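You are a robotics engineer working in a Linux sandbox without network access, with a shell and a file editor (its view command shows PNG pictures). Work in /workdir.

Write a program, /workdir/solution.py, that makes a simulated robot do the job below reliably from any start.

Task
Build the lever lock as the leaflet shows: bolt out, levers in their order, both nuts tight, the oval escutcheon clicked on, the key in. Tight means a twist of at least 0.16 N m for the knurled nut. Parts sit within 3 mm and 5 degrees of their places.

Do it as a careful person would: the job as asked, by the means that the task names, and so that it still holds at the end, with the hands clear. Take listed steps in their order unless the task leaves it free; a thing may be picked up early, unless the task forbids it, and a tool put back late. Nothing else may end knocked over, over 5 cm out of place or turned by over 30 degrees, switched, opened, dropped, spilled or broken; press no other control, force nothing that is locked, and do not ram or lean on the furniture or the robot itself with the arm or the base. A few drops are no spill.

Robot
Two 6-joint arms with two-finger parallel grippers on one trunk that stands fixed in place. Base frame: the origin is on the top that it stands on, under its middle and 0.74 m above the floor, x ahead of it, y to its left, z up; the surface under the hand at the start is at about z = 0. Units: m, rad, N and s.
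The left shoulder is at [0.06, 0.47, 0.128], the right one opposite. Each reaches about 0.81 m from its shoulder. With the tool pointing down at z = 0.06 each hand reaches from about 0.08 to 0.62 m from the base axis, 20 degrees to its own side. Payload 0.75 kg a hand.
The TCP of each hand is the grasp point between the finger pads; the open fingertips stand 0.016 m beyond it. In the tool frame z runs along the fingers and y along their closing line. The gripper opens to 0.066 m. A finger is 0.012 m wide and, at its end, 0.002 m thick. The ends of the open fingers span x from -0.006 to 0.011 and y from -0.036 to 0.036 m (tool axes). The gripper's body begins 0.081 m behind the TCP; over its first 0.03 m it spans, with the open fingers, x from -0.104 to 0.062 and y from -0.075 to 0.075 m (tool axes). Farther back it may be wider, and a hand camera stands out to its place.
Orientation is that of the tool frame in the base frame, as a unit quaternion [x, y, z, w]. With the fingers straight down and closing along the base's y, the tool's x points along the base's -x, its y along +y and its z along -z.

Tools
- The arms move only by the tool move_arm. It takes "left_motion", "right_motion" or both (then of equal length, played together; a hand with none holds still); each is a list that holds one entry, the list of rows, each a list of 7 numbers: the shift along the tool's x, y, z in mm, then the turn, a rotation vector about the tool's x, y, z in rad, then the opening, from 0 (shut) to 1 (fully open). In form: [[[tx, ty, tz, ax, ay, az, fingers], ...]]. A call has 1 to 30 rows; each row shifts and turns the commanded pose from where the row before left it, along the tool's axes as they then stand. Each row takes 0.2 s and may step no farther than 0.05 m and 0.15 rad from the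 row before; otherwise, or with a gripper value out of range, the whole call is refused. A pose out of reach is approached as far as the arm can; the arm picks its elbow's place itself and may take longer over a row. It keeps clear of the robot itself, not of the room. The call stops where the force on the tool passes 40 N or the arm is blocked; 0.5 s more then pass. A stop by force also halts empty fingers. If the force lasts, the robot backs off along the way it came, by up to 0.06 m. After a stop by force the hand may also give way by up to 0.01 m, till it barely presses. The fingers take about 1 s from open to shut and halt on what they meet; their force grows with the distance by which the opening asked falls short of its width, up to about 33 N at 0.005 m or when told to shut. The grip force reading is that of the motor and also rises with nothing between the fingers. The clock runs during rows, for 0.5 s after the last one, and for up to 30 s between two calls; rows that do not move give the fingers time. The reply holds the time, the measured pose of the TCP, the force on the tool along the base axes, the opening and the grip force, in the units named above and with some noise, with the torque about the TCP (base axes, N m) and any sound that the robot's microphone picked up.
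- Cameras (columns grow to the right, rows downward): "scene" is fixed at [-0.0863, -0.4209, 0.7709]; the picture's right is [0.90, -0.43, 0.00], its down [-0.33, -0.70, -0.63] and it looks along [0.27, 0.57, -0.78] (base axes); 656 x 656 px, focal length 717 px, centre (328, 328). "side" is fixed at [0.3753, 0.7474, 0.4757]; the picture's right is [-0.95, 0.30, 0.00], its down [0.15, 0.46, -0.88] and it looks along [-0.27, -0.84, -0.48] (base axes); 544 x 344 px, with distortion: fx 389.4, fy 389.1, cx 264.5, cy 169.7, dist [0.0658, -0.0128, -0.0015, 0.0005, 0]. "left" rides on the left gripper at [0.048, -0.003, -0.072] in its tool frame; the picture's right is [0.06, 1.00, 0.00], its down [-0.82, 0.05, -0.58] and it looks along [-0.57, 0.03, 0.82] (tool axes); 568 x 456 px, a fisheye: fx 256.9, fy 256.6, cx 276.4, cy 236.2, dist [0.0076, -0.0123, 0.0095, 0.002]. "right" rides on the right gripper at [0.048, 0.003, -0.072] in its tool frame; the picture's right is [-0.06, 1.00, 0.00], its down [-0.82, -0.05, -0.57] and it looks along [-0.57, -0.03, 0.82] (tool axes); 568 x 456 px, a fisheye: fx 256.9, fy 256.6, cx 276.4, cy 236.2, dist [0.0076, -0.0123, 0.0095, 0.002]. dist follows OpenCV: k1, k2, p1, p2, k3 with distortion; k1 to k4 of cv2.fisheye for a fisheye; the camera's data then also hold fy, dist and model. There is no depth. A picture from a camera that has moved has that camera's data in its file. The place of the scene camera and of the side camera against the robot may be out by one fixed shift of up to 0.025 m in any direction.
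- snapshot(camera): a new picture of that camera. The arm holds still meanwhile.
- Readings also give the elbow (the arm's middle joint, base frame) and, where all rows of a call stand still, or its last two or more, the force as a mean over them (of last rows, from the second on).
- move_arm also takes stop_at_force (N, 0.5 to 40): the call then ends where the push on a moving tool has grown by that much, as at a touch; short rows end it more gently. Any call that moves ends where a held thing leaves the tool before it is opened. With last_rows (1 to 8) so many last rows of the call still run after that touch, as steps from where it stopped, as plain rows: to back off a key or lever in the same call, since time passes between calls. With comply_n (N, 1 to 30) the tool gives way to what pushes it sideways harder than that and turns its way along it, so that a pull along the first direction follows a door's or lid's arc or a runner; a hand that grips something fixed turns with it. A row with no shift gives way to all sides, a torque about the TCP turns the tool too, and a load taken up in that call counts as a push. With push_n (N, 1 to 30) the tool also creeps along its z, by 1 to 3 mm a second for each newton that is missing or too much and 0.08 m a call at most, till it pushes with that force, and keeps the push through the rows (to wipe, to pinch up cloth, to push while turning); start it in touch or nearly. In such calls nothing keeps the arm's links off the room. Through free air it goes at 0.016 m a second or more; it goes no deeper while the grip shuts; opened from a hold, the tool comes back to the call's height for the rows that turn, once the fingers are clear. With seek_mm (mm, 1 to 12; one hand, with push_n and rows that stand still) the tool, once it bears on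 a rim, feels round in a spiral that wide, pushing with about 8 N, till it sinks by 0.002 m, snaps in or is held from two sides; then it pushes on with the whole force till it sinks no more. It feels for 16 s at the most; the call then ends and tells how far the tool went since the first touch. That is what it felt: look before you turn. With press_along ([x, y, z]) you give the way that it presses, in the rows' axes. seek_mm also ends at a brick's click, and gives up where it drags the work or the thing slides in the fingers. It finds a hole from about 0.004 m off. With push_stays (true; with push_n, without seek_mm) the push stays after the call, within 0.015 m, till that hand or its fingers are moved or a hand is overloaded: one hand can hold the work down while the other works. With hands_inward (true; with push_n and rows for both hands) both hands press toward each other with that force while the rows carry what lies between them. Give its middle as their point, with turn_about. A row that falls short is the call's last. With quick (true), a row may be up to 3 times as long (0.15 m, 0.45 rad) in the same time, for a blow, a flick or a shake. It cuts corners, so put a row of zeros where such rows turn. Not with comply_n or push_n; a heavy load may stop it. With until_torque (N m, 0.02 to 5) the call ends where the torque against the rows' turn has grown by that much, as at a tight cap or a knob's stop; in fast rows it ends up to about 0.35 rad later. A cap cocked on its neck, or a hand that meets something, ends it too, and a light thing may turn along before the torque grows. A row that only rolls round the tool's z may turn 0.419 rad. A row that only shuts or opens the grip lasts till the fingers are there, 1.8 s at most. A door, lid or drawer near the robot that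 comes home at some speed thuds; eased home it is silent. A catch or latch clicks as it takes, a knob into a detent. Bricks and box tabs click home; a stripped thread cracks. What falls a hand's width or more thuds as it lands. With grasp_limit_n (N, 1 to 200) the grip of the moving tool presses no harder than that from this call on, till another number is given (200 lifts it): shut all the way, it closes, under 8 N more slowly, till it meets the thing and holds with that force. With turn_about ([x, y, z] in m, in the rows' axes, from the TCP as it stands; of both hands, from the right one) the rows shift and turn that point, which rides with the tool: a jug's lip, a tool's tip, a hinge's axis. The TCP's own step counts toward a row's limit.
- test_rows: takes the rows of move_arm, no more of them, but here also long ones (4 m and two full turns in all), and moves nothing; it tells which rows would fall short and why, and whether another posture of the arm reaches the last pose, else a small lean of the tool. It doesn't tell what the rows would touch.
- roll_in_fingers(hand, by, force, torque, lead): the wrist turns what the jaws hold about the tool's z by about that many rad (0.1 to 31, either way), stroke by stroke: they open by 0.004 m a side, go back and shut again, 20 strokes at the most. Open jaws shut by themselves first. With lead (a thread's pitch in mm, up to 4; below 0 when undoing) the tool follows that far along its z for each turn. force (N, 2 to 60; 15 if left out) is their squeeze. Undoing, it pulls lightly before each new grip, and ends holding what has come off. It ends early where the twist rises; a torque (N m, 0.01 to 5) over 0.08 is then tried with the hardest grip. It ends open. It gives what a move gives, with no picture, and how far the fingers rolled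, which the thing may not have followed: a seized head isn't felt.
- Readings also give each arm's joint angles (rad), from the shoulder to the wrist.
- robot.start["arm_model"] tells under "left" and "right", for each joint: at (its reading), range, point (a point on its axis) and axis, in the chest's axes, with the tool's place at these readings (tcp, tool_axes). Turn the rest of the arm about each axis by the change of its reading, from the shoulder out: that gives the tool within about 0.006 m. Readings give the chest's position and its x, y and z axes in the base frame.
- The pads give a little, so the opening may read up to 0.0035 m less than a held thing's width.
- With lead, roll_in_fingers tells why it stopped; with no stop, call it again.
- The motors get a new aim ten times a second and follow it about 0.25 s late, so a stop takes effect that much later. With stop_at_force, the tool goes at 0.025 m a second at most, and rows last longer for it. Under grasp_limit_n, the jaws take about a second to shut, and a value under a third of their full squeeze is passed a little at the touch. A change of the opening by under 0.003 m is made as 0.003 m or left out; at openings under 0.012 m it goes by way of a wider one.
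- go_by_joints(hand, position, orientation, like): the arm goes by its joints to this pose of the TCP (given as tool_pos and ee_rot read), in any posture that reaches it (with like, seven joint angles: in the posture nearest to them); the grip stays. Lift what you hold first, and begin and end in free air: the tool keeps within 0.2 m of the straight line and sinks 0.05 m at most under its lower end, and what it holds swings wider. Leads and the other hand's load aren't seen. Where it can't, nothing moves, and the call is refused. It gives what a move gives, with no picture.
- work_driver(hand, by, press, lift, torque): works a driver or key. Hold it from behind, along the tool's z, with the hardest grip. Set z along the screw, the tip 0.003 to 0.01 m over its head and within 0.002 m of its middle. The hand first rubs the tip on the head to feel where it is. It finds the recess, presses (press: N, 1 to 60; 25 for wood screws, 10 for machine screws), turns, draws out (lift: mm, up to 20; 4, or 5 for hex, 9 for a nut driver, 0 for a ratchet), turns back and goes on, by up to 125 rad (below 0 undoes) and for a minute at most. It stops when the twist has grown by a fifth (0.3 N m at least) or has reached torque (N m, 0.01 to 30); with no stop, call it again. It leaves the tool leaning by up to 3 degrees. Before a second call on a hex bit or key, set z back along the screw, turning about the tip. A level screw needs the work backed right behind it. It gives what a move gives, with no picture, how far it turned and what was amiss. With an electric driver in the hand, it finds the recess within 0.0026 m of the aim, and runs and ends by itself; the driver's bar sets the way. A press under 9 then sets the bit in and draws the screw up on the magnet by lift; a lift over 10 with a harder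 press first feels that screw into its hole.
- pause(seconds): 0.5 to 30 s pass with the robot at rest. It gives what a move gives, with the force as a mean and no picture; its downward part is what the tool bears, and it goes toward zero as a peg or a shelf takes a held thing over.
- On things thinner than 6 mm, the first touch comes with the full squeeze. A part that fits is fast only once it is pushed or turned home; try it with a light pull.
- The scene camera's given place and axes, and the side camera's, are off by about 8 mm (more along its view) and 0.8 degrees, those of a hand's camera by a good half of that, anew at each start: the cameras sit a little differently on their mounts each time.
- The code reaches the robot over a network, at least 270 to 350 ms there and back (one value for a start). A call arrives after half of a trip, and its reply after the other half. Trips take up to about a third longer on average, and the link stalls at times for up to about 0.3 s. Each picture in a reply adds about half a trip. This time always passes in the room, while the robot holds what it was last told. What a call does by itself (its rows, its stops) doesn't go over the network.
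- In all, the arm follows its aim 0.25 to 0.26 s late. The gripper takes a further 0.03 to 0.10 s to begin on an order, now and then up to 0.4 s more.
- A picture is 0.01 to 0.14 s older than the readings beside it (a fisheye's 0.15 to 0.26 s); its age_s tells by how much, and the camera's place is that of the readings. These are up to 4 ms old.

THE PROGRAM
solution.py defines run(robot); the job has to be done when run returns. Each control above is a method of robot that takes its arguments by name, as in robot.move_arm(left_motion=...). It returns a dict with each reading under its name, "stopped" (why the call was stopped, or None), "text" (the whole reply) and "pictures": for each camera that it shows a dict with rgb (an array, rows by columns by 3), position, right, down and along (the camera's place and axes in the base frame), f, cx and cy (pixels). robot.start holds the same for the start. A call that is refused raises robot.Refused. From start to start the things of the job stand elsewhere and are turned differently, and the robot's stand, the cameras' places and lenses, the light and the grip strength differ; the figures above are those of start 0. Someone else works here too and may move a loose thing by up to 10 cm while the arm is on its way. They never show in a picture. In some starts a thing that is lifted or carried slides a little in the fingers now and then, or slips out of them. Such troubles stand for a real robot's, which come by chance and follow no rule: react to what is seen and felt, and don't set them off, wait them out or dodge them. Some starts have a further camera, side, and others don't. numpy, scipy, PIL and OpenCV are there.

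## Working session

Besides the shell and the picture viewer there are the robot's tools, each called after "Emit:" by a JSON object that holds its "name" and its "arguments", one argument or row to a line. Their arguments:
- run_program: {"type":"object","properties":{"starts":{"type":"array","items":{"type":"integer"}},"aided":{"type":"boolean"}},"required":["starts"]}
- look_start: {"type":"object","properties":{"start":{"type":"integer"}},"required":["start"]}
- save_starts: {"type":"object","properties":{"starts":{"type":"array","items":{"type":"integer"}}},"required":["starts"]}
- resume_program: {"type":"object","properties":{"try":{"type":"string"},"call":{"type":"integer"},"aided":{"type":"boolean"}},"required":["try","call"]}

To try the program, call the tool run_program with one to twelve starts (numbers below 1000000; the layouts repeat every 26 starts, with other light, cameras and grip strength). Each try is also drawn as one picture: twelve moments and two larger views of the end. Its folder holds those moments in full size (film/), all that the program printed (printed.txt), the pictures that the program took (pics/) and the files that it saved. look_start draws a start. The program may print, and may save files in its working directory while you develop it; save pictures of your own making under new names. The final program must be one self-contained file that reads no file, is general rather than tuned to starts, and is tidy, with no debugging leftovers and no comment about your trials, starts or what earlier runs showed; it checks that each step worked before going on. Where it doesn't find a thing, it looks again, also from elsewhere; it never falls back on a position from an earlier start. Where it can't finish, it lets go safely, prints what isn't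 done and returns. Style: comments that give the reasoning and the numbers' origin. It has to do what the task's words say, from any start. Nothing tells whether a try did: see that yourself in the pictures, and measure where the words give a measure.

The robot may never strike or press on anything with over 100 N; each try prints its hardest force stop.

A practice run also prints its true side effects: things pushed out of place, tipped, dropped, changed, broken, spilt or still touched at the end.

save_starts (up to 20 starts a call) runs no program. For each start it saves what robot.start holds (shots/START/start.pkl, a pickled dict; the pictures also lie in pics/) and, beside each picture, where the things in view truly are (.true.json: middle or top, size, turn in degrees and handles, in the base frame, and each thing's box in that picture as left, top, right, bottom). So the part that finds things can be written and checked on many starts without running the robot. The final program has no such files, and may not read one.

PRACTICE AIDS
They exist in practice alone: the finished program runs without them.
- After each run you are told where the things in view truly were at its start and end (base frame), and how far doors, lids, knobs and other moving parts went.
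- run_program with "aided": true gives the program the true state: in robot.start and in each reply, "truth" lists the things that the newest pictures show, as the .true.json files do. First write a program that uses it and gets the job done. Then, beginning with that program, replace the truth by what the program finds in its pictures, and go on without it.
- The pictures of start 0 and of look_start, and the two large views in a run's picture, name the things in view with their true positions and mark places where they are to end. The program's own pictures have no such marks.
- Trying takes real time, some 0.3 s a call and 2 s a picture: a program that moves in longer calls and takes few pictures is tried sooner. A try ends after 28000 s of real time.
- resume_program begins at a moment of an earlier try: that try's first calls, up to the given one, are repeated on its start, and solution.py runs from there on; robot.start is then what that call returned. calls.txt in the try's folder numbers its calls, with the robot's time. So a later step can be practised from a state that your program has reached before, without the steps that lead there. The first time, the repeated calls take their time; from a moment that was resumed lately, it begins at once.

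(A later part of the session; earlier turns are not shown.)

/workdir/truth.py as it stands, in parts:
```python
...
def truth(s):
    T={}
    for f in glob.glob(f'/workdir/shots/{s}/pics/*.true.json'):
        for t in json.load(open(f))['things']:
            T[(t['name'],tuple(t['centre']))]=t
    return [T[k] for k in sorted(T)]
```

```bash
cd /workdir && cat src/b_view.py src/c_chain.py src/d_fingers.py
```

```text
# --------------------------------------------------------------------------------------
# Pictures, and fitting a shape's edges to them
# --------------------------------------------------------------------------------------

class View:
    """One picture with its lens and the camera's pose (right, down, along)."""

    def __init__(self, picture):
        self.rgb = picture["rgb"].astype(np.float32)
        axes = np.column_stack([picture["right"], picture["down"], picture["along"]])
        self.pose = pose(1000 * np.asarray(picture["position"]), Rotation.from_matrix(axes).as_matrix())
        self.focal = np.array([picture["f"], picture.get("fy", picture["f"])])
        self.centre = np.array([picture["cx"], picture["cy"]])
        self.fisheye = picture.get("model") == "fisheye"
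        self.dist = np.asarray(picture.get("dist", np.zeros(5)), float)
        self.smoothed = cv2.GaussianBlur(self.rgb, (0, 0), 0.6)
        self.maps = {}
        self.free = np.ones(self.rgb.shape[:2], np.uint8)      # 0 where nothing can be seen
        if self.fisheye:
            self.free[:] = 0                                    # the lens fills a circle only
            cv2.circle(self.free, tuple(int(c) for c in self.centre), 272, 1, -1)
        self.free[:3] = self.free[-3:] = self.free[:, :3] = self.free[:, -3:] = 0

    @property
    def eye(self):
        return self.pose[:3, 3]

    def bend(self, angle):
        return angle * np.polyval(np.r_[self.dist[3::-1], 1], angle ** 2)

    def project(self, points):
        P = (np.asarray(points, float) - self.eye) @ self.pose[:3, :3]
        if self.fisheye:
            r = np.maximum(np.hypot(P[..., 0], P[..., 1]), 1e-9)
            flat = P[..., :2] * (self.bend(np.minimum(np.arctan2(r, P[..., 2]), 1.6)) / r)[..., None]
        else:
            flat = P[..., :2] / np.maximum(P[..., 2:], 1e-3)
            r2 = np.minimum((flat ** 2).sum(-1, keepdims=True), 2)
            flat = flat * (1 + self.dist[0] * r2 + self.dist[1] * r2 ** 2)
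        return flat * self.focal + self.centre

    def rays(self, pixels):
        flat = (np.asarray(pixels, float) - self.centre) / self.focal
        r = np.maximum(np.linalg.norm(flat, axis=-1, keepdims=True), 1e-9)
        if self.fisheye:
            table = np.linspace(0, 1.6, 400)
            angle = np.interp(r, self.bend(table), table)
        else:
            table = np.linspace(0, 1.4, 400)
            angle = np.arctan(np.interp(r, table * (1 + self.dist[0] * table ** 2 + self.dist[1] * table ** 4), table))
        return np.concatenate([flat / r * np.sin(angle), np.cos(angle)], -1) @ self.pose[:3, :3].T

    def on_level(self, pixels, z):
        rays = self.rays(pixels)
        return self.eye + rays * (z - self.eye[2]) / np.minimum(rays[..., 2:], -1e-3)

    def sample(self, image, pixels, how=cv2.INTER_LINEAR):
        grid = np.asarray(pixels, np.float32)
        flat = grid.reshape(len(grid), -1, 2)
        return cv2.remap(image, flat, None, how).reshape(grid.shape[:-1] + image.shape[2:])

    def is_free(self, pixels):
        return self.sample(self.free, pixels, cv2.INTER_NEAREST) > 0

    def edge_maps(self, spread):
        """Edge strength (0 to 1) in eight directions, each widened by `spread` pixels."""
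        if spread not in self.maps:
            level = self.smoothed.mean(2) + 40
            gx, gy = (cv2.Sobel(self.smoothed, cv2.CV_32F, i, 1 - i, scale=1 / 8) / level[..., None]
                      for i in (1, 0))
            xx, xy, yy = (gx * gx).mean(2), (gx * gy).mean(2), (gy * gy).mean(2)
            strength = np.sqrt(np.hypot(xx - yy, 2 * xy))
            strength = strength ** 2 / (strength ** 2 + 0.035 ** 2) * self.free
            angle = np.arctan2(2 * xy, xx - yy)
            disc = cv2.getStructuringElement(cv2.MORPH_ELLIPSE, (2 * spread + 1,) * 2)
            maps = []
            for k in range(8):
                along = strength * np.maximum(np.cos(angle - k * np.pi / 4), 0) ** 2
                maps.append(cv2.GaussianBlur(cv2.dilate(along.astype(np.float32), disc), (0, 0), 0.4 + spread / 2))
            self.maps[spread] = np.array(maps)
        return self.maps[spread]

    def outline(self, shape, T, others=(), skip=()):
        """The shape's visible samples: their indices, pixels, normals in the picture and weights."""
        seen = shape.seen_from(carry(inverse(T), self.eye)) & ~np.isin(shape.tags, skip)
        index = np.flatnonzero(seen)
        points = carry(T, shape.points[index])
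        pixels = self.project(points)
        keep = self.is_free(pixels) if len(index) else np.zeros(0, bool)
        lifted = points + 0.5 * unit(self.eye - points)
        for other, place in others:
            back = inverse(place)
            keep[keep] = ~other.hides(carry(back, lifted[keep]), carry(back, self.eye))
        index, points, pixels = index[keep], points[keep], pixels[keep]
        tangents = shape.tangents[index] @ T[:3, :3].T
        along = unit(self.project(points + 0.2 * tangents) - pixels)
        broadside = np.linalg.norm(np.cross(tangents, unit(self.eye - points)), axis=1)
        return index, pixels, along[:, ::-1] * (1, -1), shape.weights[index] * broadside

    def trace(self, pixels, normals, reach):
        """Looks `reach` pixels to both sides of each pixel for the likeliest edge. Gives its
        offset, its strength (0 to 1) and which way it turns brighter."""
        steps = np.arange(-reach - 1.5, reach + 1.6, 0.5)
        along = normals[:, ::-1] * (1, -1)
        line = pixels[:, None] + normals[:, None] * steps[:, None]
        profile = sum(self.sample(self.smoothed, line + k * along[:, None]) for k in (-1, 0, 1)) / 3
        slope = profile[:, 2:] - profile[:, :-2]
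        steep = np.sqrt((slope ** 2).mean(2))
        strength = steep / (profile[:, 1:-1].mean(2) + 40)
        strength = strength ** 2 / (strength ** 2 + 0.03 ** 2) * self.is_free(line[:, 1:-1])
        peak = (steep[:, 1:-1] >= steep[:, :-2]) & (steep[:, 1:-1] > steep[:, 2:])
        merit = peak * strength[:, 1:-1] * steep[:, 1:-1] ** 0.3 * np.exp(-(steps[2:-2] / (reach + 0.5)) ** 2)
        rows, best = np.arange(len(pixels)), merit.argmax(1) + 1
        left, mid, right = (steep[rows, best + k] for k in (-1, 0, 1))
        offset = steps[best + 1] + 0.25 * np.clip((right - left) / np.maximum(2 * mid - left - right, 1e-6), -1, 1)
        found = strength[rows, best] * (merit.max(1) > 0)
        return offset, found, slope[rows, best].mean(1) / np.maximum(mid, 1e-6)


class Fit:
    """A fitted pose, its covariance, how much of the shape's visible edges was found there
    (0 to 1), and how many samples that rests on."""

    def __init__(self, T, cov, support=0.0, count=0.0):
        self.pose, self.cov, self.support, self.count = T, cov, support, count


def fit(shape, start, views, cov, reaches=(4, 3, 2, 1.5), prior=None, others=(), skip=()):
    """Moves the shape till its edges lie on those in the pictures. `cov` tells how far, in the
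    shape's own axes, the pose is expected to differ from `prior`. A seventh unknown takes up
    glare, which makes bright faces look a fraction of a pixel wider all round."""
    T, glare = start, 0.0
    prior = start if prior is None else prior
    pull = np.eye(7) / 0.4 ** 2
    pull[:6, :6] = np.linalg.inv(cov)
    for reach in reaches:
        traces = []
        for view in views:
            index, pixels, normals, weights = view.outline(shape, T, others, skip)
            if len(index):
                offset, found, sign = view.trace(pixels, normals, reach)
                aims = (pixels * normals).sum(1) + offset
                traces.append((view, shape.points[index], normals, aims, weights, found, sign))
        if not traces:
            return Fit(prior, cov)
        for _ in range(3):
            H, g = pull.copy(), -pull @ np.r_[as_step(inverse(prior) @ T), glare]
            support = count = 0.0
            for view, points, normals, aims, weights, found, sign in traces:
                at = (view.project(carry(T, points + 0.05 * np.eye(4, 3)[:, None])) * normals).sum(2)
                across = (at[:3] - at[3]).T / 0.05
                J = np.c_[across, np.radians(np.cross(points, across)), -sign]
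                miss = aims - at[3] + glare * sign
                # Neighbouring samples err together, so each counts as if it were off by a pixel.
                w = weights * found / (1 + (miss / (0.3 * reach + 0.1)) ** 2) ** 2
                H += J.T @ (J * w[:, None])
                g += J.T @ (w * miss)
                support += (weights * found * np.exp(-(miss / 1.2) ** 2)).sum()
                count += weights.sum()
            step = np.linalg.solve(H, g)
            T, glare = T @ as_pose(step[:6]), glare + step[6]
    return Fit(T, np.linalg.inv(H)[:6, :6], support / max(count, 1e-6), count)


def sweep(view, shape, poses, radius, spread=2, others=(), skip=(), keep=4):
    """Slides the shape, at each of the poses, up to `radius` pixels over the picture. Gives the
    best (score, pose); a slide is taken as a swing of the pose about the camera."""
    maps = view.edge_maps(spread)
    height, width = maps.shape[1:]
    steps = np.arange(-(radius // spread) * spread, radius + 1, spread)
    slides = np.stack(np.meshgrid(steps, steps), -1).reshape(-1, 2)
    results = []
    for T in poses:
        index, pixels, normals, weights = view.outline(shape, T, others, skip)
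        if len(index) < 8:
            continue
        some = slice(None, None, len(index) // 200 + 1)
        way = np.round(np.arctan2(normals[some, 1], normals[some, 0]) * 8 / np.pi).astype(int) % 8
        at = np.round(pixels[some]).astype(int) + slides[:, None]
        scores = maps[way, np.clip(at[..., 1], 0, height - 1), np.clip(at[..., 0], 0, width - 1)]
        scores = scores @ weights[some] / weights[some].sum()
        middle = pixels.mean(0)
        a, b = view.rays(np.array([middle, middle + slides[scores.argmax()]]))
        swing = pose(axes=Rotation.from_rotvec(np.cross(a, b)).as_matrix())
        results.append((scores.max(), pose(view.eye) @ swing @ pose(-view.eye) @ T))
    return sorted(results, key=lambda result: -result[0])[:keep]


# --------------------------------------------------------------------------------------
# Kinematics
# --------------------------------------------------------------------------------------

MOVING = [0, 1, 3, 4, 5, 6]         # the third of the seven joints in the readings is a dummy
DOWN = turn(Y, 180)                 # fingers straight down, closing along y, camera towards -x


class Chain:
    """An arm's six joints as arm_model gives them; joint angles are in radians."""

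    def __init__(self, start, hand):
        model = start["arm_model"][hand]
        chest = pose(1000 * np.array(start["chest position"]))
        self.zero = np.array(model["at"])[MOVING]
        self.limits = np.array(model["range"])[MOVING]
        self.points = carry(chest, 1000 * np.array(model["point"])[MOVING])
        self.axes = unit(np.array(model["axis"])[MOVING])
        axes = Rotation.from_matrix(np.array(model["tool_axes"]).T).as_matrix()
        self.tool = chest @ pose(1000 * np.array(model["tcp"]), axes)
        self.skews = np.cross(self.axes[:, None], np.eye(3)).transpose(0, 2, 1)

    def spread(self, q):
        """The tool's pose, and a point on each joint's axis and that axis, at the angles q."""
        angle = (q - self.zero)[:, None, None]
        turns = np.eye(3) + np.sin(angle) * self.skews + (1 - np.cos(angle)) * self.skews @ self.skews
        R, p = np.eye(3), np.zeros(3)
        points, axes = np.empty((6, 3)), np.empty((6, 3))
        for i in range(6):
            points[i], axes[i] = R @ self.points[i] + p, R @ self.axes[i]
            R = R @ turns[i]
            p = points[i] - R @ self.points[i]
        return pose(p, R) @ self.tool, points, axes

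    def forward(self, q):
        return self.spread(q)[0]

    def jacobian(self, q):
        """The tool's pose, and its shift (mm) and turn (rad) in base axes per radian of each joint."""
        T, points, axes = self.spread(q)
        return T, np.vstack([np.cross(axes, T[:3, 3] - points).T, axes.T])

    def solve(self, target, q):
        """The joint angles near q that reach the target, or None."""
        scale = np.r_[1, 1, 1, 200, 200, 200]
        for _ in range(30):
            T, J = self.jacobian(q)
            miss = scale * np.r_[target[:3, 3] - T[:3, 3],
                                 Rotation.from_matrix(target[:3, :3] @ T[:3, :3].T).as_rotvec()]
            if np.abs(miss).max() < 0.005:
                return q
            J = J * scale[:, None]
            step = np.linalg.solve(J.T @ J + np.eye(6), J.T @ miss)
            q = q + step * min(1, 0.6 / np.abs(step).max())
        return None


# --------------------------------------------------------------------------------------
# The fingers, in the tool frame. Measured in hand pictures taken at several openings: each is
# a triangular frame whose inner face leans in by 1 in 10, so that the tips meet first.
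# --------------------------------------------------------------------------------------

TIP = 16.0                          # the tips stand this far beyond the TCP
PAD = 3.15                          # x of the middle of the 10 mm wide tips
WIDEST = 66.0


def on_finger(x, z, thickness=0.0):
    return (x, 0.1 * (TIP - z) + thickness, z)


def bulge(angles, thickness):
    return [on_finger(16.3 + 11.2 * np.cos(a), -49.7 + 11.2 * np.sin(a), thickness) for a in np.radians(angles)]


# The edges of a finger that its own camera sees against the background.
FINGER_EDGES = [[on_finger(-1.8, TIP), on_finger(8.1, TIP)],
                [on_finger(-1.8, TIP), on_finger(-25.1, -50)],
                [on_finger(8.1, TIP, 1.55), on_finger(17.84, -32, 18.46)],
                bulge(range(-20, 51, 10), 18.85),
                [on_finger(-15, -55.5), on_finger(16, -55.5)]]
# Convex pieces that make up a finger: the tip, the middle and the root.
FINGER_PIECES = [[on_finger(x, z, t) for z, xs, thick in sections for x in xs for t in (0, thick)] for sections in (
    [(TIP, (-1.8, 8.1), 1.6), (-36, (-20.2, 18.7), 19)],
    [(-36, (-20.2, 18.7), 19), (-42, (-22.3, 24.7), 19), (-47, (-24, 27.4), 19), (-54, (-26, 27.4), 19),
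     (-60, (-24, 21), 19)],
    [(-60, (-19, 19), 19), (-78, (-19, 19), 19)])]


def both_fingers(points, opening):
    return [np.asarray(points) * (1, side, 1) + (0, side * opening / 2, 0) for side in (1, -1)]


def along_all_edges(corners, steps=5):
    """Points on all lines between the corners: a fisheye bends a convex body's edges."""
    corners = np.asarray(corners, float)
    parts = np.linspace(0, 1, steps + 1)[:, None, None, None]
    return (corners * parts + corners[:, None] * (1 - parts)).reshape(-1, 3)


def blank_fingers(view, tool, opening, margin=2):
    """Marks what the fingers cover in a hand picture as not to be seen."""
    covered = np.zeros_like(view.free)
    for piece in FINGER_PIECES:
        for points in both_fingers(along_all_edges(piece), opening):
            pixels = view.project(carry(tool, points)).astype(np.float32)
            cv2.fillConvexPoly(covered, np.round(16 * cv2.convexHull(pixels)).astype(np.int32), 1, shift=4)
    view.free[cv2.dilate(covered, cv2.getStructuringElement(cv2.MORPH_ELLIPSE, (2 * margin + 1,) * 2)) > 0] = 0


def find_fingers(view, tool, opening):
    """Where the tool truly is for this camera, from the outline of its dark, open fingers."""
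    lines = [(a, b, -side * Y) for edge in FINGER_EDGES
             for side, points in zip((1, -1), both_fingers(edge, opening)) for a, b in zip(points, points[1:])]
    shape = Shape([], lines, spacing=1.5)
    index, pixels, normals, _ = view.outline(shape, tool)
    # Of many shifts, take the one where it is darkest just inside the outline and lightest outside.
    cores = both_fingers(on_finger(0, -25, 6), opening)
    inward = view.project(carry(tool, np.where(shape.points[index, 1:2] > 0, *cores))) - pixels
    normals *= np.sign((normals * inward).sum(1))[:, None]
    light = np.log(cv2.GaussianBlur(view.rgb.max(2), (0, 0), 2) + 10)
    steps = np.arange(-12, 12.1, 1.5)
    shifts = np.stack(np.meshgrid(steps, steps, steps), -1).reshape(-1, 3)
    at = view.project(carry(tool, shape.points[index[::2]] + shifts[:, None]))
    contrast = view.sample(light, at - 4 * normals[::2]) - view.sample(light, at + 4 * normals[::2])
    best = shifts[(np.clip(contrast, -0.7, 0.7) * view.is_free(at)).mean(1).argmax()]
    return fit(shape, tool @ pose(best), [view], doubt((5, 5, 5, 0.7, 0.7, 0.7)), (6, 4, 3, 2, 1.5))
```

```bash
cd /workdir && cat dev.py truth.py m_case.py m_parts.py src/exJ.py; cat src/ex6.py
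```

```text
import pickle,glob,sys,os
_src=sorted(glob.glob('/workdir/src/[a-z]_*.py'))
for _f in _src: exec(compile(open(_f).read(),_f,'exec'))
from mont import mont
from logs import pics,bgr
np.set_printoptions(precision=2, suppress=True, linewidth=170)
def rect(v,T,x0,x1,y0,y1,sc=8,grid=10):
    """top view of plane z=0 of frame T; picture up = +x, left = +y"""
    xs=np.arange(x1,x0,-1/sc); ys=np.arange(y1,y0,-1/sc)
    P=np.stack([*np.meshgrid(xs,ys,indexing='ij'),np.zeros((len(xs),len(ys)))],-1)
    im=v.sample(v.rgb,v.project(carry(T,P)),cv2.INTER_CUBIC)
    im=np.ascontiguousarray(np.clip(im,0,255).astype(np.uint8)[:,:,::-1])
    if grid:
        o=im.copy()
        for x in np.arange(np.ceil(x0/grid)*grid,x1,grid):
            r=int(round((x1-x)*sc)); cv2.line(o,(0,r),(im.shape[1],r),(0,0,255),1); cv2.putText(im,str(int(x)),(0,r-2),0,0.45,(255,255,0),1)
        for y in np.arange(np.ceil(y0/grid)*grid,y1,grid):
            c=int(round((y1-y)*sc)); cv2.line(o,(c,0),(c,im.shape[0]),(0,0,255),1); cv2.putText(im,str(int(y)),(c+2,12),0,0.45,(255,255,0),1)
        im=cv2.addWeighted(im,0.7,o,0.3,0)
    return im
def overlay(v,items,sc=3,crop=None,rot=True,pad=15):
    im=cv2.resize(np.clip(v.rgb,0,255).astype(np.uint8)[:,:,::-1],None,fx=sc,fy=sc,interpolation=cv2.INTER_CUBIC)
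    allp=[]
    cols=[(0,0,255),(255,0,255),(0,255,0),(255,255,0),(0,255,255)]
    for k,(sh,T) in enumerate(items):
        s=sh.seen_from(carry(inverse(T),v.eye))
        uv=v.project(carry(T,sh.points[s]))
        if k==0: allp=uv
        for u in uv: cv2.circle(im,tuple(int(round(c*4)) for c in np.clip((u+0.5)*sc-0.5,-1e4,1e4)),4,cols[k%5],-1,cv2.LINE_AA,2)
    if crop is True:
        lo=np.maximum(allp.min(0)-pad,0);hi=allp.max(0)+pad; crop=(lo[0],lo[1],hi[0],hi[1])
    if crop is not None:
        x0,y0,x1,y1=[int(c*sc) for c in crop]; im=im[y0:y1,x0:x1]
    return cv2.rotate(im,cv2.ROTATE_180) if rot else im
def zoom(v,crop,sc=4,grid=20):
    x0,y0,x1,y1=crop
    im=cv2.resize(np.clip(v.rgb[y0:y1,x0:x1],0,255).astype(np.uint8)[:,:,::-1],None,fx=sc,fy=sc,interpolation=cv2.INTER_CUBIC)
    for x in range(-(-x0//grid)*grid,x1,grid):
        c=int((x-x0+0.5)*sc); cv2.putText(im,str(x),(c+2,12),0,0.45,(255,255,0),1)
        for y in range(-(-y0//grid)*grid,y1,grid):
            r=int((y-y0+0.5)*sc); cv2.drawMarker(im,(c,r),(0,0,255),cv2.MARKER_CROSS,7)
    for y in range(-(-y0//grid)*grid,y1,grid):
        cv2.putText(im,str(y),(0,int((y-y0+0.5)*sc)-2),0,0.45,(255,255,0),1)
    return im
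def dark_mask(v,th=62):
    """crude finger mask for offline work"""
    g=cv2.GaussianBlur(v.rgb,(0,0),1.0)
    m=((g.max(2)<th)&((g[...,1]-g[...,0])<4)).astype(np.uint8)
    m=cv2.morphologyEx(m,cv2.MORPH_OPEN,np.ones((5,5),np.uint8))
    n,l=cv2.connectedComponents(m)
    keep=set(l[:,0])|set(l[:,-1])|set(l[-1]); keep.discard(0)
    return np.isin(l,list(keep))
def common_mask(V,th=0.85):
    med=np.percentile(np.array([v.rgb.max(2) for v in V]),75,axis=0)
    m=(med<75).astype(np.uint8)
    m=cv2.dilate(m,np.ones((7,7),np.uint8))
    for v in V: v.free[m>0]=0
def bundle(make,params,free,obs,rounds=(2,1.5,1.5),fixpose=False,verbose=True,psig=3.0,slack=None,skip=()):
    """make(params,counts)->Shape ; obs: list of [view,T,others]; refines params[free] and each T"""
    p0=dict(params); params=dict(params); glare=np.zeros(len(obs)); T0=[o[1].copy() for o in obs]
    for reach in rounds:
        S=make(params,None)
        dS=[]
        for k in free:
            q=dict(params); q[k]+=0.02; dS.append((make(q,S.counts).points-S.points)/0.02)
        dS=np.array(dS).reshape(len(free),len(S.points),3)
        tr=[]
        for v,T,oth in obs:
            idx,px,n,w=v.outline(S,T,oth,skip); off,f,sg=v.trace(px,n,reach)
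            tr.append((idx,n,(px*n).sum(1)+off,w*f,sg))
        dp=np.zeros(len(free)); N=len(free)+7*len(obs)
        for it in range(5):
            H=np.zeros((N,N)); g=np.zeros(N); rms=[]
            pts=S.points+np.tensordot(dp,dS,1)
            for j,(o,(idx,n,aim,w,sg)) in enumerate(zip(obs,tr)):
                v,T,_=o; P=pts[idx]; at=v.project(carry(T,P))
                ac=np.stack([((v.project(carry(T,P+0.05*a))-at)*n).sum(1) for a in (X,Y,Z)],1)/0.05
                J=np.c_[(dS[:,idx]*ac).sum(2).T,ac,np.radians(np.cross(P,ac)),-sg]
                r=aim-(at*n).sum(1)+glare[j]*sg
                ww=w/(1+(r/(0.3*reach+0.1))**2)**2
                ii=np.r_[np.arange(len(free)),len(free)+7*j+np.arange(7)]
                H[np.ix_(ii,ii)]+=J.T@(J*ww[:,None]); g[ii]+=J.T@(ww*r)
                sl=np.r_[[1e-3]*6 if fixpose else (slack if slack is not None else [50]*6),0.4]
                jj=ii[-7:]; H[jj,jj]+=1/sl**2; g[jj]-=np.r_[as_step(inverse(T0[j])@T),glare[j]]/sl**2
                rms.append(np.sqrt((ww*r*r).sum()/max(ww.sum(),1e-6)))
            for i,k in enumerate(free):
                H[i,i]+=1/psig**2; g[i]-=(params[k]+dp[i]-p0[k])/psig**2
            st=np.linalg.solve(H,g); dp+=st[:len(free)]
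            for j,o in enumerate(obs):
                s=st[len(free)+7*j:][:7]; o[1]=o[1]@as_pose(s[:6]); glare[j]+=s[6]
        for i,k in enumerate(free): params[k]+=dp[i]
    sg=np.sqrt(np.diag(np.linalg.inv(H)))
    if verbose:
        print(' '.join(f"{k}={params[k]:.2f}({sg[i]:.2f})" for i,k in enumerate(free)))
        print('rms',np.array(rms),'glare',glare)
    return params
def tool(rep,h='left'): return pose(1000*np.array(rep[h+'_tool_pos']),Rotation.from_quat(rep[h+'_ee_rot']).as_matrix())
def joints(rep,h='left'): return np.array(rep[h+'_joint angles'])[MOVING]
def startof(s): return pickle.load(open(f'/workdir/shots/{s}/start.pkl','rb'))
def plot(series,size=(560,380),title=''):
    """series: list of (x,y) arrays"""
    im=np.full((size[1],size[0],3),255,np.uint8); xs=np.concatenate([s[0] for s in series]); ys=np.concatenate([s[1] for s in series])
    x0,x1,y0,y1=xs.min(),xs.max(),np.nanmin(ys),np.nanmax(ys); x1+=1e-9; y1+=1e-9
    f=lambda x,y:(int(45+(x-x0)/(x1-x0)*(size[0]-55)),int(size[1]-25-(y-y0)/(y1-y0)*(size[1]-50)))
    def ticks(a,b):
        st=10**np.floor(np.log10((b-a)/4)); st*=[m for m in (1,2,5,10) if (b-a)/st/m<9][0]; return np.arange(np.ceil(a/st)*st,b,st)
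    for t in ticks(x0,x1): cv2.line(im,f(t,y0),f(t,y1),(220,220,220)); cv2.putText(im,'%g'%round(t,6),(f(t,y0)[0]-10,size[1]-8),0,.4,(0,0,0))
    for t in ticks(y0,y1): cv2.line(im,f(x0,t),f(x1,t),(220,220,220)); cv2.putText(im,'%g'%round(t,6),(2,f(x0,t)[1]+4),0,.4,(0,0,0))
    for k,(x,y) in enumerate(series):
        c=[(200,0,0),(0,0,220),(0,150,0),(180,0,180),(0,150,200),(0,0,0)][k%6]
        for i in range(len(x)):
            cv2.circle(im,f(x[i],y[i]),2,c,-1)
            if i: cv2.line(im,f(x[i-1],y[i-1]),f(x[i],y[i]),c,1,cv2.LINE_AA)
    cv2.putText(im,title,(50,15),0,.5,(0,0,0)); return im
def handviews(run,hand=None,pick=None):
    """calibrated views: returns list of (tag,hand,view,last,mount); view.pose = read tool @ true mount"""
    P=pics(run); M={}; out=[]
    for c in ('left','right'):
        Q=[p for p in P if p[1]==c and p[3][c+'_opening']>0.045]
        fs=[]
        for tag,_,p,last in Q[::max(1,len(Q)//4)]:
            v=View(p); f=find_fingers(v,tool(last,c),last[c+'_opening']*1000); fs.append((f.support,inverse(f.pose)@v.pose))
        if fs: M[c]=max(fs,key=lambda x:x[0])[1]
    for i,(tag,c,p,last) in enumerate(P):
        if c not in M or (hand and c!=hand) or (pick is not None and i not in pick): continue
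        v=View(p); v.given=v.pose; T=tool(last,c); v.pose=T@M[c]; blank_fingers(v,T,last[c+'_opening']*1000)
        out.append((tag,c,v,last,M[c]))
    return out
import json,pickle,glob
def truth(s):
    T={}
    for f in glob.glob(f'/workdir/shots/{s}/pics/*.true.json'):
        for t in json.load(open(f))['things']:
            T[(t['name'],tuple(t['centre']))]=t
    return [T[k] for k in sorted(T)]
from dev import *
import types
def case(q,counts=None):
    q=types.SimpleNamespace(**q)
    a,b,w=q.a,q.b,q.w
    wall=[(q.g1,b),(a-1.5,b),(a,b-1.5),(a,-b+1.5),(a-1.5,-b),(-a+1.5,-b),(-a,-b+1.5),(-a,b-1.5),(-a+1.5,b),(q.g0,b),(q.g0,b-w),(-a+w,b-w),(-a+w,-b+w),(a-w,-b+w),(a-w,b-w),(q.g1,b-w)]
    pr=[Prism(wall,q.fl,q.h),Prism(rounded_box(-a,a,-b,b,2),0,q.fl,rims=''),
        Prism(oval(q.kx,q.ky,q.kr),q.fl,q.kh,[oval(q.kx,q.ky,q.ki)],rims='t',tag='bush')]
    for x,y in ((q.s1x,q.s1y),(q.s2x,q.s2y)):
        pr+=[Prism(oval(x,y,q.pr),q.fl,q.ph,rims='ts'),Prism(oval(x,y,q.sr),q.ph,q.sh,rims='ts')]
    pr+=[Prism(oval(q.vx,q.vy,q.vr),q.fl,q.vh,rims='s'),Prism(oval(q.vx,q.vy,q.vr2),q.vh,q.vh2,rims='t')]
    for x,y in ((q.w1x,q.w1y),(q.w2x,q.w2y)):
        pr+=[Prism(oval(x,y,q.wr),q.fl,q.wh,rims='s'),Prism(oval(x,y,q.wr2),q.wh,q.wh2,rims='t')]
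    t=q.ct
    pr+=[Prism([(a-w,q.c1),(q.cx,q.c1),(q.cx,q.c1-q.cl),(q.cx-t,q.c1-q.cl),(q.cx-t,q.c1+t),(a-w,q.c1+t)],q.fl,q.ch),
         Prism([(a-w,q.c0),(q.cx,q.c0),(q.cx,q.c0+q.cl),(q.cx-t,q.c0+q.cl),(q.cx-t,q.c0-t),(a-w,q.c0-t)],q.fl,q.ch),
         Prism(box(q.cx-t,q.cx,q.c0+q.cl,q.c1-q.cl),q.fl,q.ch2,rims='tb')]
    return Shape(pr,lines=[((q.g0,b,q.fl),(q.g1,b,q.fl),Z)],counts=counts)
Q=dict(a=50,b=62,w=3,g0=9,g1=38,fl=3,h=24,kx=-15,ky=8,kr=6,ki=3,kh=5,s1x=40,s1y=52,s2x=-38,s2y=-50,pr=4.5,ph=24,sr=2.8,sh=36,
 vx=23,vy=-36,vr=3,vh=27,vr2=2,vh2=30,w1x=-37,w1y=26,w2x=-37,w2y=-10,wr=2,wh=12,wr2=1.2,wh2=14,ct=2,c1=10,c0=-36,cx=39,cl=5,ch=16,ch2=8)
if __name__=='__main__':
    P=pics('005_start2'); V=[View(p[2]) for p in P]; common_mask(V[:21]); common_mask(V[21:])
    C=shift(261,130,12); S=case(Q); obs=[]
    import time
    for v in V[:10]:
        t=time.time()
        c=sweep(v,S,[C@shift(z=dz)@turn(Z,a) for a in (-4,-2,0,2,4) for dz in (-8,0,8)],36,3)
        fs=[fit(S,T,[v],(8,6,4,3,2,1.5)) for s,T in c]
        f=max(fs,key=lambda f:f.support); print(time.time()-t,[round(f.support,2) for f in fs],as_step(inverse(C)@f.pose))
        obs.append([v,f.pose,()])
    Q=bundle(case,Q,['w','g0','g1','fl','h','kx','ky','kr','ki','s1x','s1y','s2x','s2y','vx','vy','w1x','w1y','w2x','w2y','c0','c1','cx','ch'],obs,(4,4,3,3,2))
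    Q=bundle(case,Q,[k for k in Q if k not in 'ab'],obs,(3,3,2,2,1.5,1.5))
    pickle.dump((Q,[o[1] for o in obs]),open('case_fit.pkl','wb'))
    S=case(Q)
    cv2.imwrite('v/a.png',mont([overlay(obs[i][0],[(S,obs[i][1])],3,True) for i in (1,4,6,7)],2))
from dev import *
import types
NS=types.SimpleNamespace
def lever(q,counts=None):
    q=NS(**q)
    out=[(q.bk,q.y1),(q.bk,q.L),(-q.e,q.L),(-q.b,q.y3),(-q.b2,q.y4),(-q.b3,q.y5),(-q.e2,q.y1),(-q.t,q.y6),(-q.t2,q.L-70),(q.t2,q.L-70),(q.t3,q.y6)]
    g,h=q.g,q.gw
    gate=[(q.p1,q.g0),(q.p1,q.g1),(g+h,q.g1),(g+h,q.g2),(q.p1,q.g2),(q.p1,q.g3),(q.p0,q.g3),(q.p0,q.g2),(g-h,q.g2),(g-h,q.g1),(q.p0,q.g1),(q.p0,q.g0)]
    return Shape([Prism(out,0,2,[oval(0,0,q.r),gate])],[((q.bk,q.y5,2),(-q.b3,q.y5,2),Z)],counts=counts,spacing=1.5)
QL=dict(bk=14,y1=20,L=61,e=12,b=19,y3=56,b2=16.3,y4=42,b3=19,y5=28,e2=12,t=9.5,y6=-4,t2=4,t3=10,g=-1.4,gw=1.6,p1=4.3,p0=-4.3,g0=33,g1=38.6,g2=45.2,g3=51,r=3.3)
def bolt(q,counts=None):
    q=NS(**q)
    pl=[(q.pw,q.y0),(q.pw,q.h0),(-q.pw2,q.h0),(-q.pw2,q.n1),(-q.nx,q.n1),(-q.nx,q.n0),(-q.pw2,q.n0),(-q.pw2,q.y0)]
    return Shape([Prism(pl,0,q.t,[box(-q.sw,q.sw,-3.3,q.s1)]),Prism(box(-q.hw,q.hw,q.h0,q.y0+117),0,q.hh),
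       Prism(box(q.sx-q.a,q.sx+q.a,q.sy-q.b,q.sy+q.b),q.t,q.sh,rims='s'),Prism(box(q.sx-q.a2,q.sx+q.a2,q.sy-q.a2,q.sy+q.a2),q.sh,26,rims='t')],counts=counts,spacing=1.5)
QB=dict(pw=12.5,pw2=12.5,y0=-7,h0=70,n1=42,n0=34,nx=7.5,t=2,sw=3.3,s1=13.3,hw=13,hh=16,sx=0,sy=47,a=2,b=2,a2=1.2,sh=24)
def ward(q,counts=None):
    q=NS(**q)
    out=[(q.x0,-23),(q.x0+1,-24),(q.x0+21,-24),(q.x0+22,-23),(q.x0+22,-q.a),(q.b,-q.c),(q.d,-q.e),(q.f,0),(q.d,q.e),(q.b,q.c),(q.x0+22,q.a),(q.x0+22,23),(q.x0+21,24),(q.x0+1,24),(q.x0,23)]
    return Shape([Prism(out,0,q.h,[oval(0,q.s,q.r),oval(0,-q.s,q.r)])],counts=counts,spacing=1.5)
QW=dict(x0=-6,a=13,b=12,c=10,d=8.5,e=4.5,f=8,s=18,r=2.75,h=16)
def cap(q,counts=None):
    q=NS(**q)
    a=np.radians(np.linspace(-140,140,17))
    key=np.vstack([np.c_[q.kx+q.kr*np.cos(a),q.ky+q.kr*np.sin(a)],[(q.kx-q.kr*.83,q.ky+q.kw),(q.k0,q.ky+q.kw),(q.k0,q.ky-q.kw),(q.kx-q.kr*.83,q.ky-q.kw)]])
    return Shape([Prism(rounded_box(-50,50,-62,62,3),0,q.t,[oval(q.s1x,q.s1y,q.r),oval(q.s2x,q.s2y,q.r),oval(q.vx,q.vy,q.vr),box(q.w0,q.w1,q.w2,q.w3)]),
       Prism(oval(q.bx,q.by,q.rx,q.ry,32),q.t,q.h,[key]),Prism(oval(q.bx,q.by,q.rx,q.ry,32),q.h,q.h2,[oval(q.bx,q.by,q.ix,q.iy,32)],rims='t')],counts=counts)
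QC=dict(t=2,s1x=41,s1y=49,s2x=-34,s2y=-48,r=2.9,vx=22,vy=-34,vr=3.6,w0=18.7,w1=25.3,w2=-1.8,w3=17.5,bx=-16,by=8,rx=31,ry=19.5,h=13,h2=15,ix=29,iy=17.5,kx=-10,ky=8,kr=3,kw=1.7,k0=-25)
def comb(q,counts=None):
    q=NS(**q)
    return Shape([Prism(box(-q.a,q.a,-22,22),0,q.h)],counts=counts,spacing=1.5)
def nut(q,counts=None):
    q=NS(**q)
    return Shape([Prism(oval(0,0,q.R),q.h,14,[oval(0,0,q.r,corners=16)]),Prism(oval(0,0,q.c,corners=16),0,q.h,[oval(0,0,q.r,corners=16)])],counts=counts,spacing=1.5)
QN=dict(R=11.8,h=6,r=2.6,c=5.5)
def esc(q,counts=None):
    q=NS(**q)
    hole=rounded_box(q.h0,q.h1,-q.hw,q.hw,2.5)
    return Shape([Prism(oval(0,0,28,q.b,32),0,q.z1),Prism(oval(0,0,q.a2,q.b2,32),q.z1,q.z2,rims='t'),Prism(oval(0,0,q.a3,q.b3,32),q.z2,3,[hole],rims='t')],counts=counts,spacing=1.5)
QE=dict(h0=-10,h1=10,hw=3.5,b=16.5,z1=1.2,z2=2.1,a2=25,b2=13.5,a3=22,b3=10.8)
def place(v,S,T,yaws=(0,),rad=20,slack=(10,10,3,2,2,10)):
    c=sweep(v,S,[T@turn(Z,a) for a in yaws],rad,2)
    fs=[fit(S,T,[v],(4,3,2,1.5),slack=slack) for s,T in c]
    return max(fs,key=lambda f:f.support)
if __name__=='__main__':
    P=pics('005_start2'); V=[View(p[2]) for p in P]; common_mask(V[:21]); common_mask(V[21:])
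    E=pickle.load(open('cams5.pkl','rb'))
    for i in (12,13,14,15,16): E[i]=E[11]@inverse(V[11].pose)@V[i].pose
    for i in E: V[i].pose=E[i]
    C=shift(261,130,12); ims=[]
    for i,n,xy,w in ((10,'red',(69,120),33),(11,'purple',(-6,120),32),(12,'white',(-81,120),27),(13,'green',(-81,225),28),(14,'blue',(-6,225),30),(15,'black',(69,225),35)):
        q=dict(QL,b=w-14,b3=w-14,b2=w-16.7,g={'red':-1.4,'purple':-.5,'white':1.8,'green':1,'blue':.3,'black':-2.4}[n])
        f=place(V[i],lever(q),C@shift(*xy,10),(-3,0,3),30,(10,10,10,1,1,10)); obs=[[V[i],f.pose,()]]
        print(n,round(f.support,2),as_step(inverse(C)@f.pose))
        q=bundle(lever,q,['b','b2','b3','g','y4','y3','y5'] if i>11 else list(q),obs,(2,2,1.5),slack=(10,10,10,.5,.5,10))
        ims.append(overlay(V[i],[(lever(q),obs[0][1])],3,True,pad=6))
    for mk,q,views,T,yaws,fr in ((bolt,QB,(24,25,26,27),shift(92,-180,0),(-3,0,3),None),(ward,QW,(17,18,4,5,0),shift(-86,-58,0)@turn(Z,192),(-3,0,3),None),
         (cap,QC,(21,22,23,33,2,7),shift(-5,-150,0),(0,),None),(nut,QN,(29,30),shift(102,-264,0),(0,),None),(esc,QE,(19,20,0,4),shift(-106,-135,10)@turn(Z,90),(0,),None),
         (comb,dict(a=3.5,h=19),(27,28),shift(153,-167,-8.5)@turn(Z,115)@turn(Y,90)@shift(z=-9.5),(0,),None)):
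        obs=[]
        for i in views:
            f=place(V[i],mk(q),C@T,yaws,24,(10,10,10,2,2,10)); print(mk.__name__,i,round(f.support,2),as_step(inverse(C)@f.pose))
            obs.append([V[i],f.pose,()])
        q=bundle(mk,q,fr or list(q),obs,(3,3,2,2,1.5),slack=(10,10,10,1,1,10))
        for o in obs[:3]: ims.append(overlay(o[0],[(mk(q),o[1])],3 if mk not in (cap,bolt) else 2,True,pad=6))
    cv2.imwrite('v/a.png',mont(ims,4))
import pickle
class J:
    def __init__(s,robot,h):
        s.r=robot; s.h=h; s.c=Chain(robot.start,h); s.log=[]; s.open=1.0; s.last=robot.start
        s.q=np.array(robot.start[h+'_joint angles'])[MOVING]; s.aim=s.tool()
    def tool(s): return pose(1000*np.array(s.last[s.h+'_tool_pos']),Rotation.from_quat(s.last[s.h+'_ee_rot']).as_matrix())
    def rec(s,rep,tag):
        if 'left_tool_pos' in rep: s.last=rep
        rep['cmd']=s.q.copy(); s.log.append((tag,rep))
        if rep['stopped']: print(tag,rep['stopped'])
        return rep
    def path(s,Ts,tag='',**k):
        rows=[]
        for T in Ts:
            d=as_step(inverse(s.aim)@T); rows.append([*map(float,d[:3]),*map(float,np.radians(d[3:])),s.open]); s.aim=T; s.q=s.c.solve(T,s.q)
        for i in range(0,len(rows),30): rep=s.rec(s.r.move_arm(**{s.h+'_motion':[rows[i:i+30]]},**k),tag)
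        return rep
    def line(s,T,tag=''):
        mm,deg=gap(s.aim,T); n=int(max(1,np.ceil(mm/30),np.ceil(deg/8))); A=s.aim; rv=as_step(inverse(A)@T)[3:]
        return s.path([pose(A[:3,3]+(T[:3,3]-A[:3,3])*(i+1)/n,(A@as_pose(np.r_[0,0,0,rv*(i+1)/n]))[:3,:3]) for i in range(n)],tag)
    def joints(s,qs,tag=''): return s.path([s.c.forward(q) for q in qs],tag)
    def absolute(s,T,tag=''):
        s.q=s.c.solve(T,s.q); s.aim=T
        return s.rec(s.r.go_by_joints(hand=s.h,position=[float(v) for v in T[:3,3]/1000],orientation=[float(v) for v in Rotation.from_matrix(T[:3,:3]).as_quat()]),tag)
    def snap(s,tag=''): return s.rec(s.r.snapshot(camera=s.h),tag)

def run(robot):
    a=J(robot,'left'); b=J(robot,'right')
    try: work(robot,a,b)
    finally: pickle.dump(a.log,open('log.pkl','wb'))
def work(robot,a,b):
    b.line(shift(220,-280,200)@DOWN)
    C=(211,80)
    a.line(shift(C[0]+22,C[1]+20,150)@DOWN,'first')
    a.line(shift(C[0]+22,C[1]+20,150)@turn(Z,90)@DOWN,'first')
    T=shift(C[0]+22,C[1]+20,115)@turn(Z,90)@DOWN
    a.line(T,'first')
    S=shift(12,10,10); R=turn((1,1,1),2)
    def exact(T,tag,n=1,still=0,**k):
        d=a.aim[:3,:3].T@(T[:3,3]-a.aim[:3,3])/n
        rows=[[*map(float,d),0,0,0,1.0]]*n+[[0,0,0,0,0,0,1.0]]*still
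        a.aim=pose(T[:3,3],a.aim[:3,:3]); a.q=a.c.solve(a.aim,a.q)
        a.rec(robot.move_arm(left_motion=[rows],**k),tag)
    for i in range(10): exact(S@T,'xa'); exact(T,'shift1')
    for i in range(10): exact(S@T,'xb'); exact(T,'shift8',8)
    for i in range(10): exact(S@T,'xc'); exact(T,'shift1still',1,5)
    for i in range(10): a.path([S@T@R],'xd'); a.path([T],'turn1')
    for i in range(10): a.path([S@T@R],'xe'); a.path([T]*6,'turn1still')
    for i in range(10): a.path([S@T@R],'xf'); a.path([S@T],'xg'); exact(T,'turnshift',4)
    for i in range(10): exact(S@T,'xh'); exact(T,'stopforce',1,0,stop_at_force=20)
```

```bash
cd /workdir && cat logs.py mont.py anch5.py; python3 -c "
import pickle
print(pickle.load(open('case_fit3.pkl','rb'))[0])
from truth import truth
for t in truth(2): print(t)
"; ls start0/pics; cat start0/pics/000_scene.json
```

```text
import pickle,cv2,numpy as np
def pics(run):
    L=pickle.load(open(f'/workdir/runs/{run}/log.pkl','rb'))
    out=[];last=None
    for tag,rep in L:
        if 'left_tool_pos' in rep: last=rep
        for c,p in rep['pictures'].items():
            out.append((tag,c,p,last))
    return out
def bgr(p): return np.ascontiguousarray(p['rgb'][:,:,::-1])
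import cv2, numpy as np
def mont(ims, cols, size=None, labels=None):
    out=[]
    for i,im in enumerate(ims):
        if isinstance(im,str): im=cv2.imread(im)
        if size: im=cv2.resize(im,size,interpolation=cv2.INTER_AREA if size[0]<im.shape[1] else cv2.INTER_CUBIC)
        im=im.copy()
        if labels: cv2.putText(im,str(labels[i]),(4,18),0,0.6,(0,255,255),2)
        out.append(im)
    h=max(o.shape[0] for o in out); w=max(o.shape[1] for o in out)
    rows=(len(out)+cols-1)//cols
    M=np.zeros((rows*h,cols*w,3),np.uint8)
    for i,o in enumerate(out):
        M[(i//cols)*h:(i//cols)*h+o.shape[0],(i%cols)*w:(i%cols)*w+o.shape[1]]=o
    return M
from dev import *
from m_case import case
Q,_=pickle.load(open('case_fit3.pkl','rb')); S=case(Q)
def anchored():
    H=handviews('005_start2'); C=shift(261,130,12); st=startof(2)
    off={'left':np.array([-25,-8,4,62,14,-13])/1000,'right':np.array([-5,14,-27,-8,44,16])/1000}
    B=Shape(S.prisms+[Prism(box(-141,129,-300,300),-12,0,rims='t')])
    V=[]
    for i,(tag,c,v,last,M) in enumerate(H):
        ch=Chain(st,c); q=ch.solve(tool(last,c),joints(last,c)); v.pose=inverse(C)@ch.forward(q+off[c])@M
        f=fit(B,np.eye(4),[v],(6,4,3,2,1.5),slack=(2,2,2,.4,.4,.4)); v.pose=inverse(f.pose)@v.pose; V.append(v)
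        if __name__=='__main__': print(i,tag,round(f.support,2),int(f.count),as_step(f.pose))
    return V
if __name__=='__main__':
    V=anchored(); pickle.dump([v.pose for v in V],open('cams5b.pkl','wb'))
    cv2.imwrite('v/a.png',mont([rect(V[i],shift(z=z),-75,75,-85,85,4.5) for i,z in ((0,8),(3,8),(5,8),(9,8))],2))
{'a': 50, 'b': 62, 'w': np.float64(3.111556021249654), 'g0': np.float64(8.354777194476052), 'g1': np.float64(35.54895437471643), 'fl': np.float64(4.12341103779136), 'h': 24, 'kx': np.float64(-10.00107421265996), 'ky': np.float64(8.035467414456221), 'kr': np.float64(5.755011122648055), 'ki': np.float64(2.9507284155195057), 'kh': np.float64(6.925033254702388), 's1x': np.float64(40.93695050864785), 's1y': np.float64(49.00522353000338), 's2x': np.float64(-34.01405093384964), 's2y': np.float64(-47.98350656806179), 'pr': np.float64(4.11314164092072), 'ph': np.float64(23.925466443039152), 'sr': np.float64(2.505505250064628), 'sh': np.float64(35.68511307409026), 'vx': np.float64(22.000741474177204), 'vy': np.float64(-33.981641257477115), 'vr': np.float64(2.989666583022781), 'vh': 30, 'vr2': np.float64(1.7931579274359175), 'vh2': np.float64(33.03641492826381), 'w1x': np.float64(-34.00916256971997), 'w1y': np.float64(25.990531823421108), 'w2x': np.float64(-33.9790025816651), 'w2y': np.float64(-9.992464048508277), 'wr': np.float64(2.345680020363562), 'wh': 15.5, 'wr2': np.float64(1.3326937738981937), 'wh2': np.float64(17.986274876613116), 'ct': np.float64(1.735237426958311), 'c1': np.float64(12.873005946165785), 'c0': np.float64(-32.85799674302956), 'cx': np.float64(38.49216481509991), 'cl': np.float64(5.061141662853731), 'ch': np.float64(19.014795696562704), 'ch2': np.float64(11.22122368674788)}
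{'name': 'black-tipped lever', 'centre': [0.327, 0.381, 0.023], 'size': [0.07, 0.035, 0.002], 'yaw': -90.0, 'tilt': 0, 'foot_top_z': [0.022, 0.024], 'box': [356, 158, 399, 184]}
{'name': 'blue-tipped lever', 'centre': [0.254, 0.381, 0.023], 'size': [0.07, 0.03, 0.002], 'yaw': -90.0, 'tilt': 0, 'foot_top_z': [0.022, 0.024], 'box': [362, 114, 409, 140]}
{'name': 'green-tipped lever', 'centre': [0.18, 0.381, 0.023], 'size': [0.07, 0.028, 0.002], 'yaw': -90.0, 'tilt': 0, 'foot_top_z': [0.022, 0.024], 'box': [367, 66, 417, 95]}
{'name': 'knurled nut', 'centre': [0.283, -0.178, 0.012], 'size': [0.024, 0.024, 0.014], 'yaw': 159.0, 'tilt': 90, 'foot_top_z': [-0.005, 0.029], 'box': [61, 136, 74, 153]}
{'name': 'knurled nut', 'centre': [0.363, -0.134, 0.019], 'size': [0.024, 0.024, 0.014], 'yaw': -123.0, 'tilt': 0, 'foot_top_z': [0.012, 0.026], 'box': [83, 177, 96, 191]}
{'name': 'lever lock case', 'centre': [0.261, 0.13, 0.03], 'size': [0.124, 0.1, 0.036], 'yaw': -90.0, 'tilt': 0, 'foot_top_z': [0.012, 0.048], 'box': [164, 80, 261, 158]}
{'name': 'lock bolt', 'centre': [0.355, -0.003, 0.025], 'size': [0.117, 0.026, 0.026], 'yaw': -90.0, 'tilt': 0, 'foot_top_z': [0.012, 0.038], 'box': [116, 164, 179, 190]}
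{'name': 'lock cap', 'centre': [0.256, -0.02, 0.019], 'size': [0.124, 0.1, 0.015], 'yaw': -90.0, 'tilt': 0, 'foot_top_z': [0.012, 0.027], 'box': [88, 80, 176, 158]}
{'name': 'lock kit board', 'centre': [0.255, 0.13, 0.019], 'size': [0.6, 0.27, 0.038], 'yaw': -90.0, 'tilt': 0, 'foot_top_z': [0.0, 0.038], 'box': [33, 35, 446, 212]}
{'name': 'oval escutcheon', 'centre': [0.155, -0.005, 0.024], 'size': [0.033, 0.056, 0.003], 'yaw': 0.0, 'tilt': 0, 'foot_top_z': [0.022, 0.025], 'box': [115, 44, 153, 74]}
{'name': 'purple-tipped lever', 'centre': [0.253, 0.276, 0.023], 'size': [0.07, 0.032, 0.002], 'yaw': -90.0, 'tilt': 0, 'foot_top_z': [0.022, 0.024], 'box': [293, 105, 344, 130]}
{'name': 'red-tipped lever', 'centre': [0.328, 0.276, 0.023], 'size': [0.07, 0.033, 0.002], 'yaw': -90.0, 'tilt': 0, 'foot_top_z': [0.022, 0.024], 'box': [290, 154, 337, 177]}
{'name': 'six-lever key', 'centre': [0.183, -0.12, 0.054], 'size': [0.005, 0.028, 0.084], 'yaw': -90.0, 'tilt': 2, 'foot_top_z': [0.012, 0.097], 'box': [45, 72, 81, 105]}
{'name': 'spring comb', 'centre': [0.414, -0.037, 0.004], 'size': [0.044, 0.007, 0.019], 'yaw': 25.0, 'tilt': 90, 'foot_top_z': [0.0, 0.007], 'box': [128, 193, 141, 203]}
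{'name': 'ward block', 'centre': [0.17, 0.071, 0.02], 'size': [0.048, 0.022, 0.016], 'yaw': 102.0, 'tilt': 0, 'foot_top_z': [0.012, 0.028], 'box': [157, 48, 200, 75]}
{'name': 'white-tipped lever', 'centre': [0.181, 0.276, 0.023], 'size': [0.07, 0.027, 0.002], 'yaw': -90.0, 'tilt': 0, 'foot_top_z': [0.022, 0.024], 'box': [296, 57, 349, 80]}
000_left.json
000_left.png
000_right.json
000_right.png
000_scene.json
000_scene.png
000_side.json
000_side.png
{"position": [-0.0863, -0.4209, 0.7709], "right": [0.9033, -0.4289, 0.0], "down": [-0.3325, -0.7003, -0.6316], "along": [0.2709, 0.5706, -0.7753], "f": 716.8, "cx": 328.0, "cy": 328.0, "age_s": 0.015}
```

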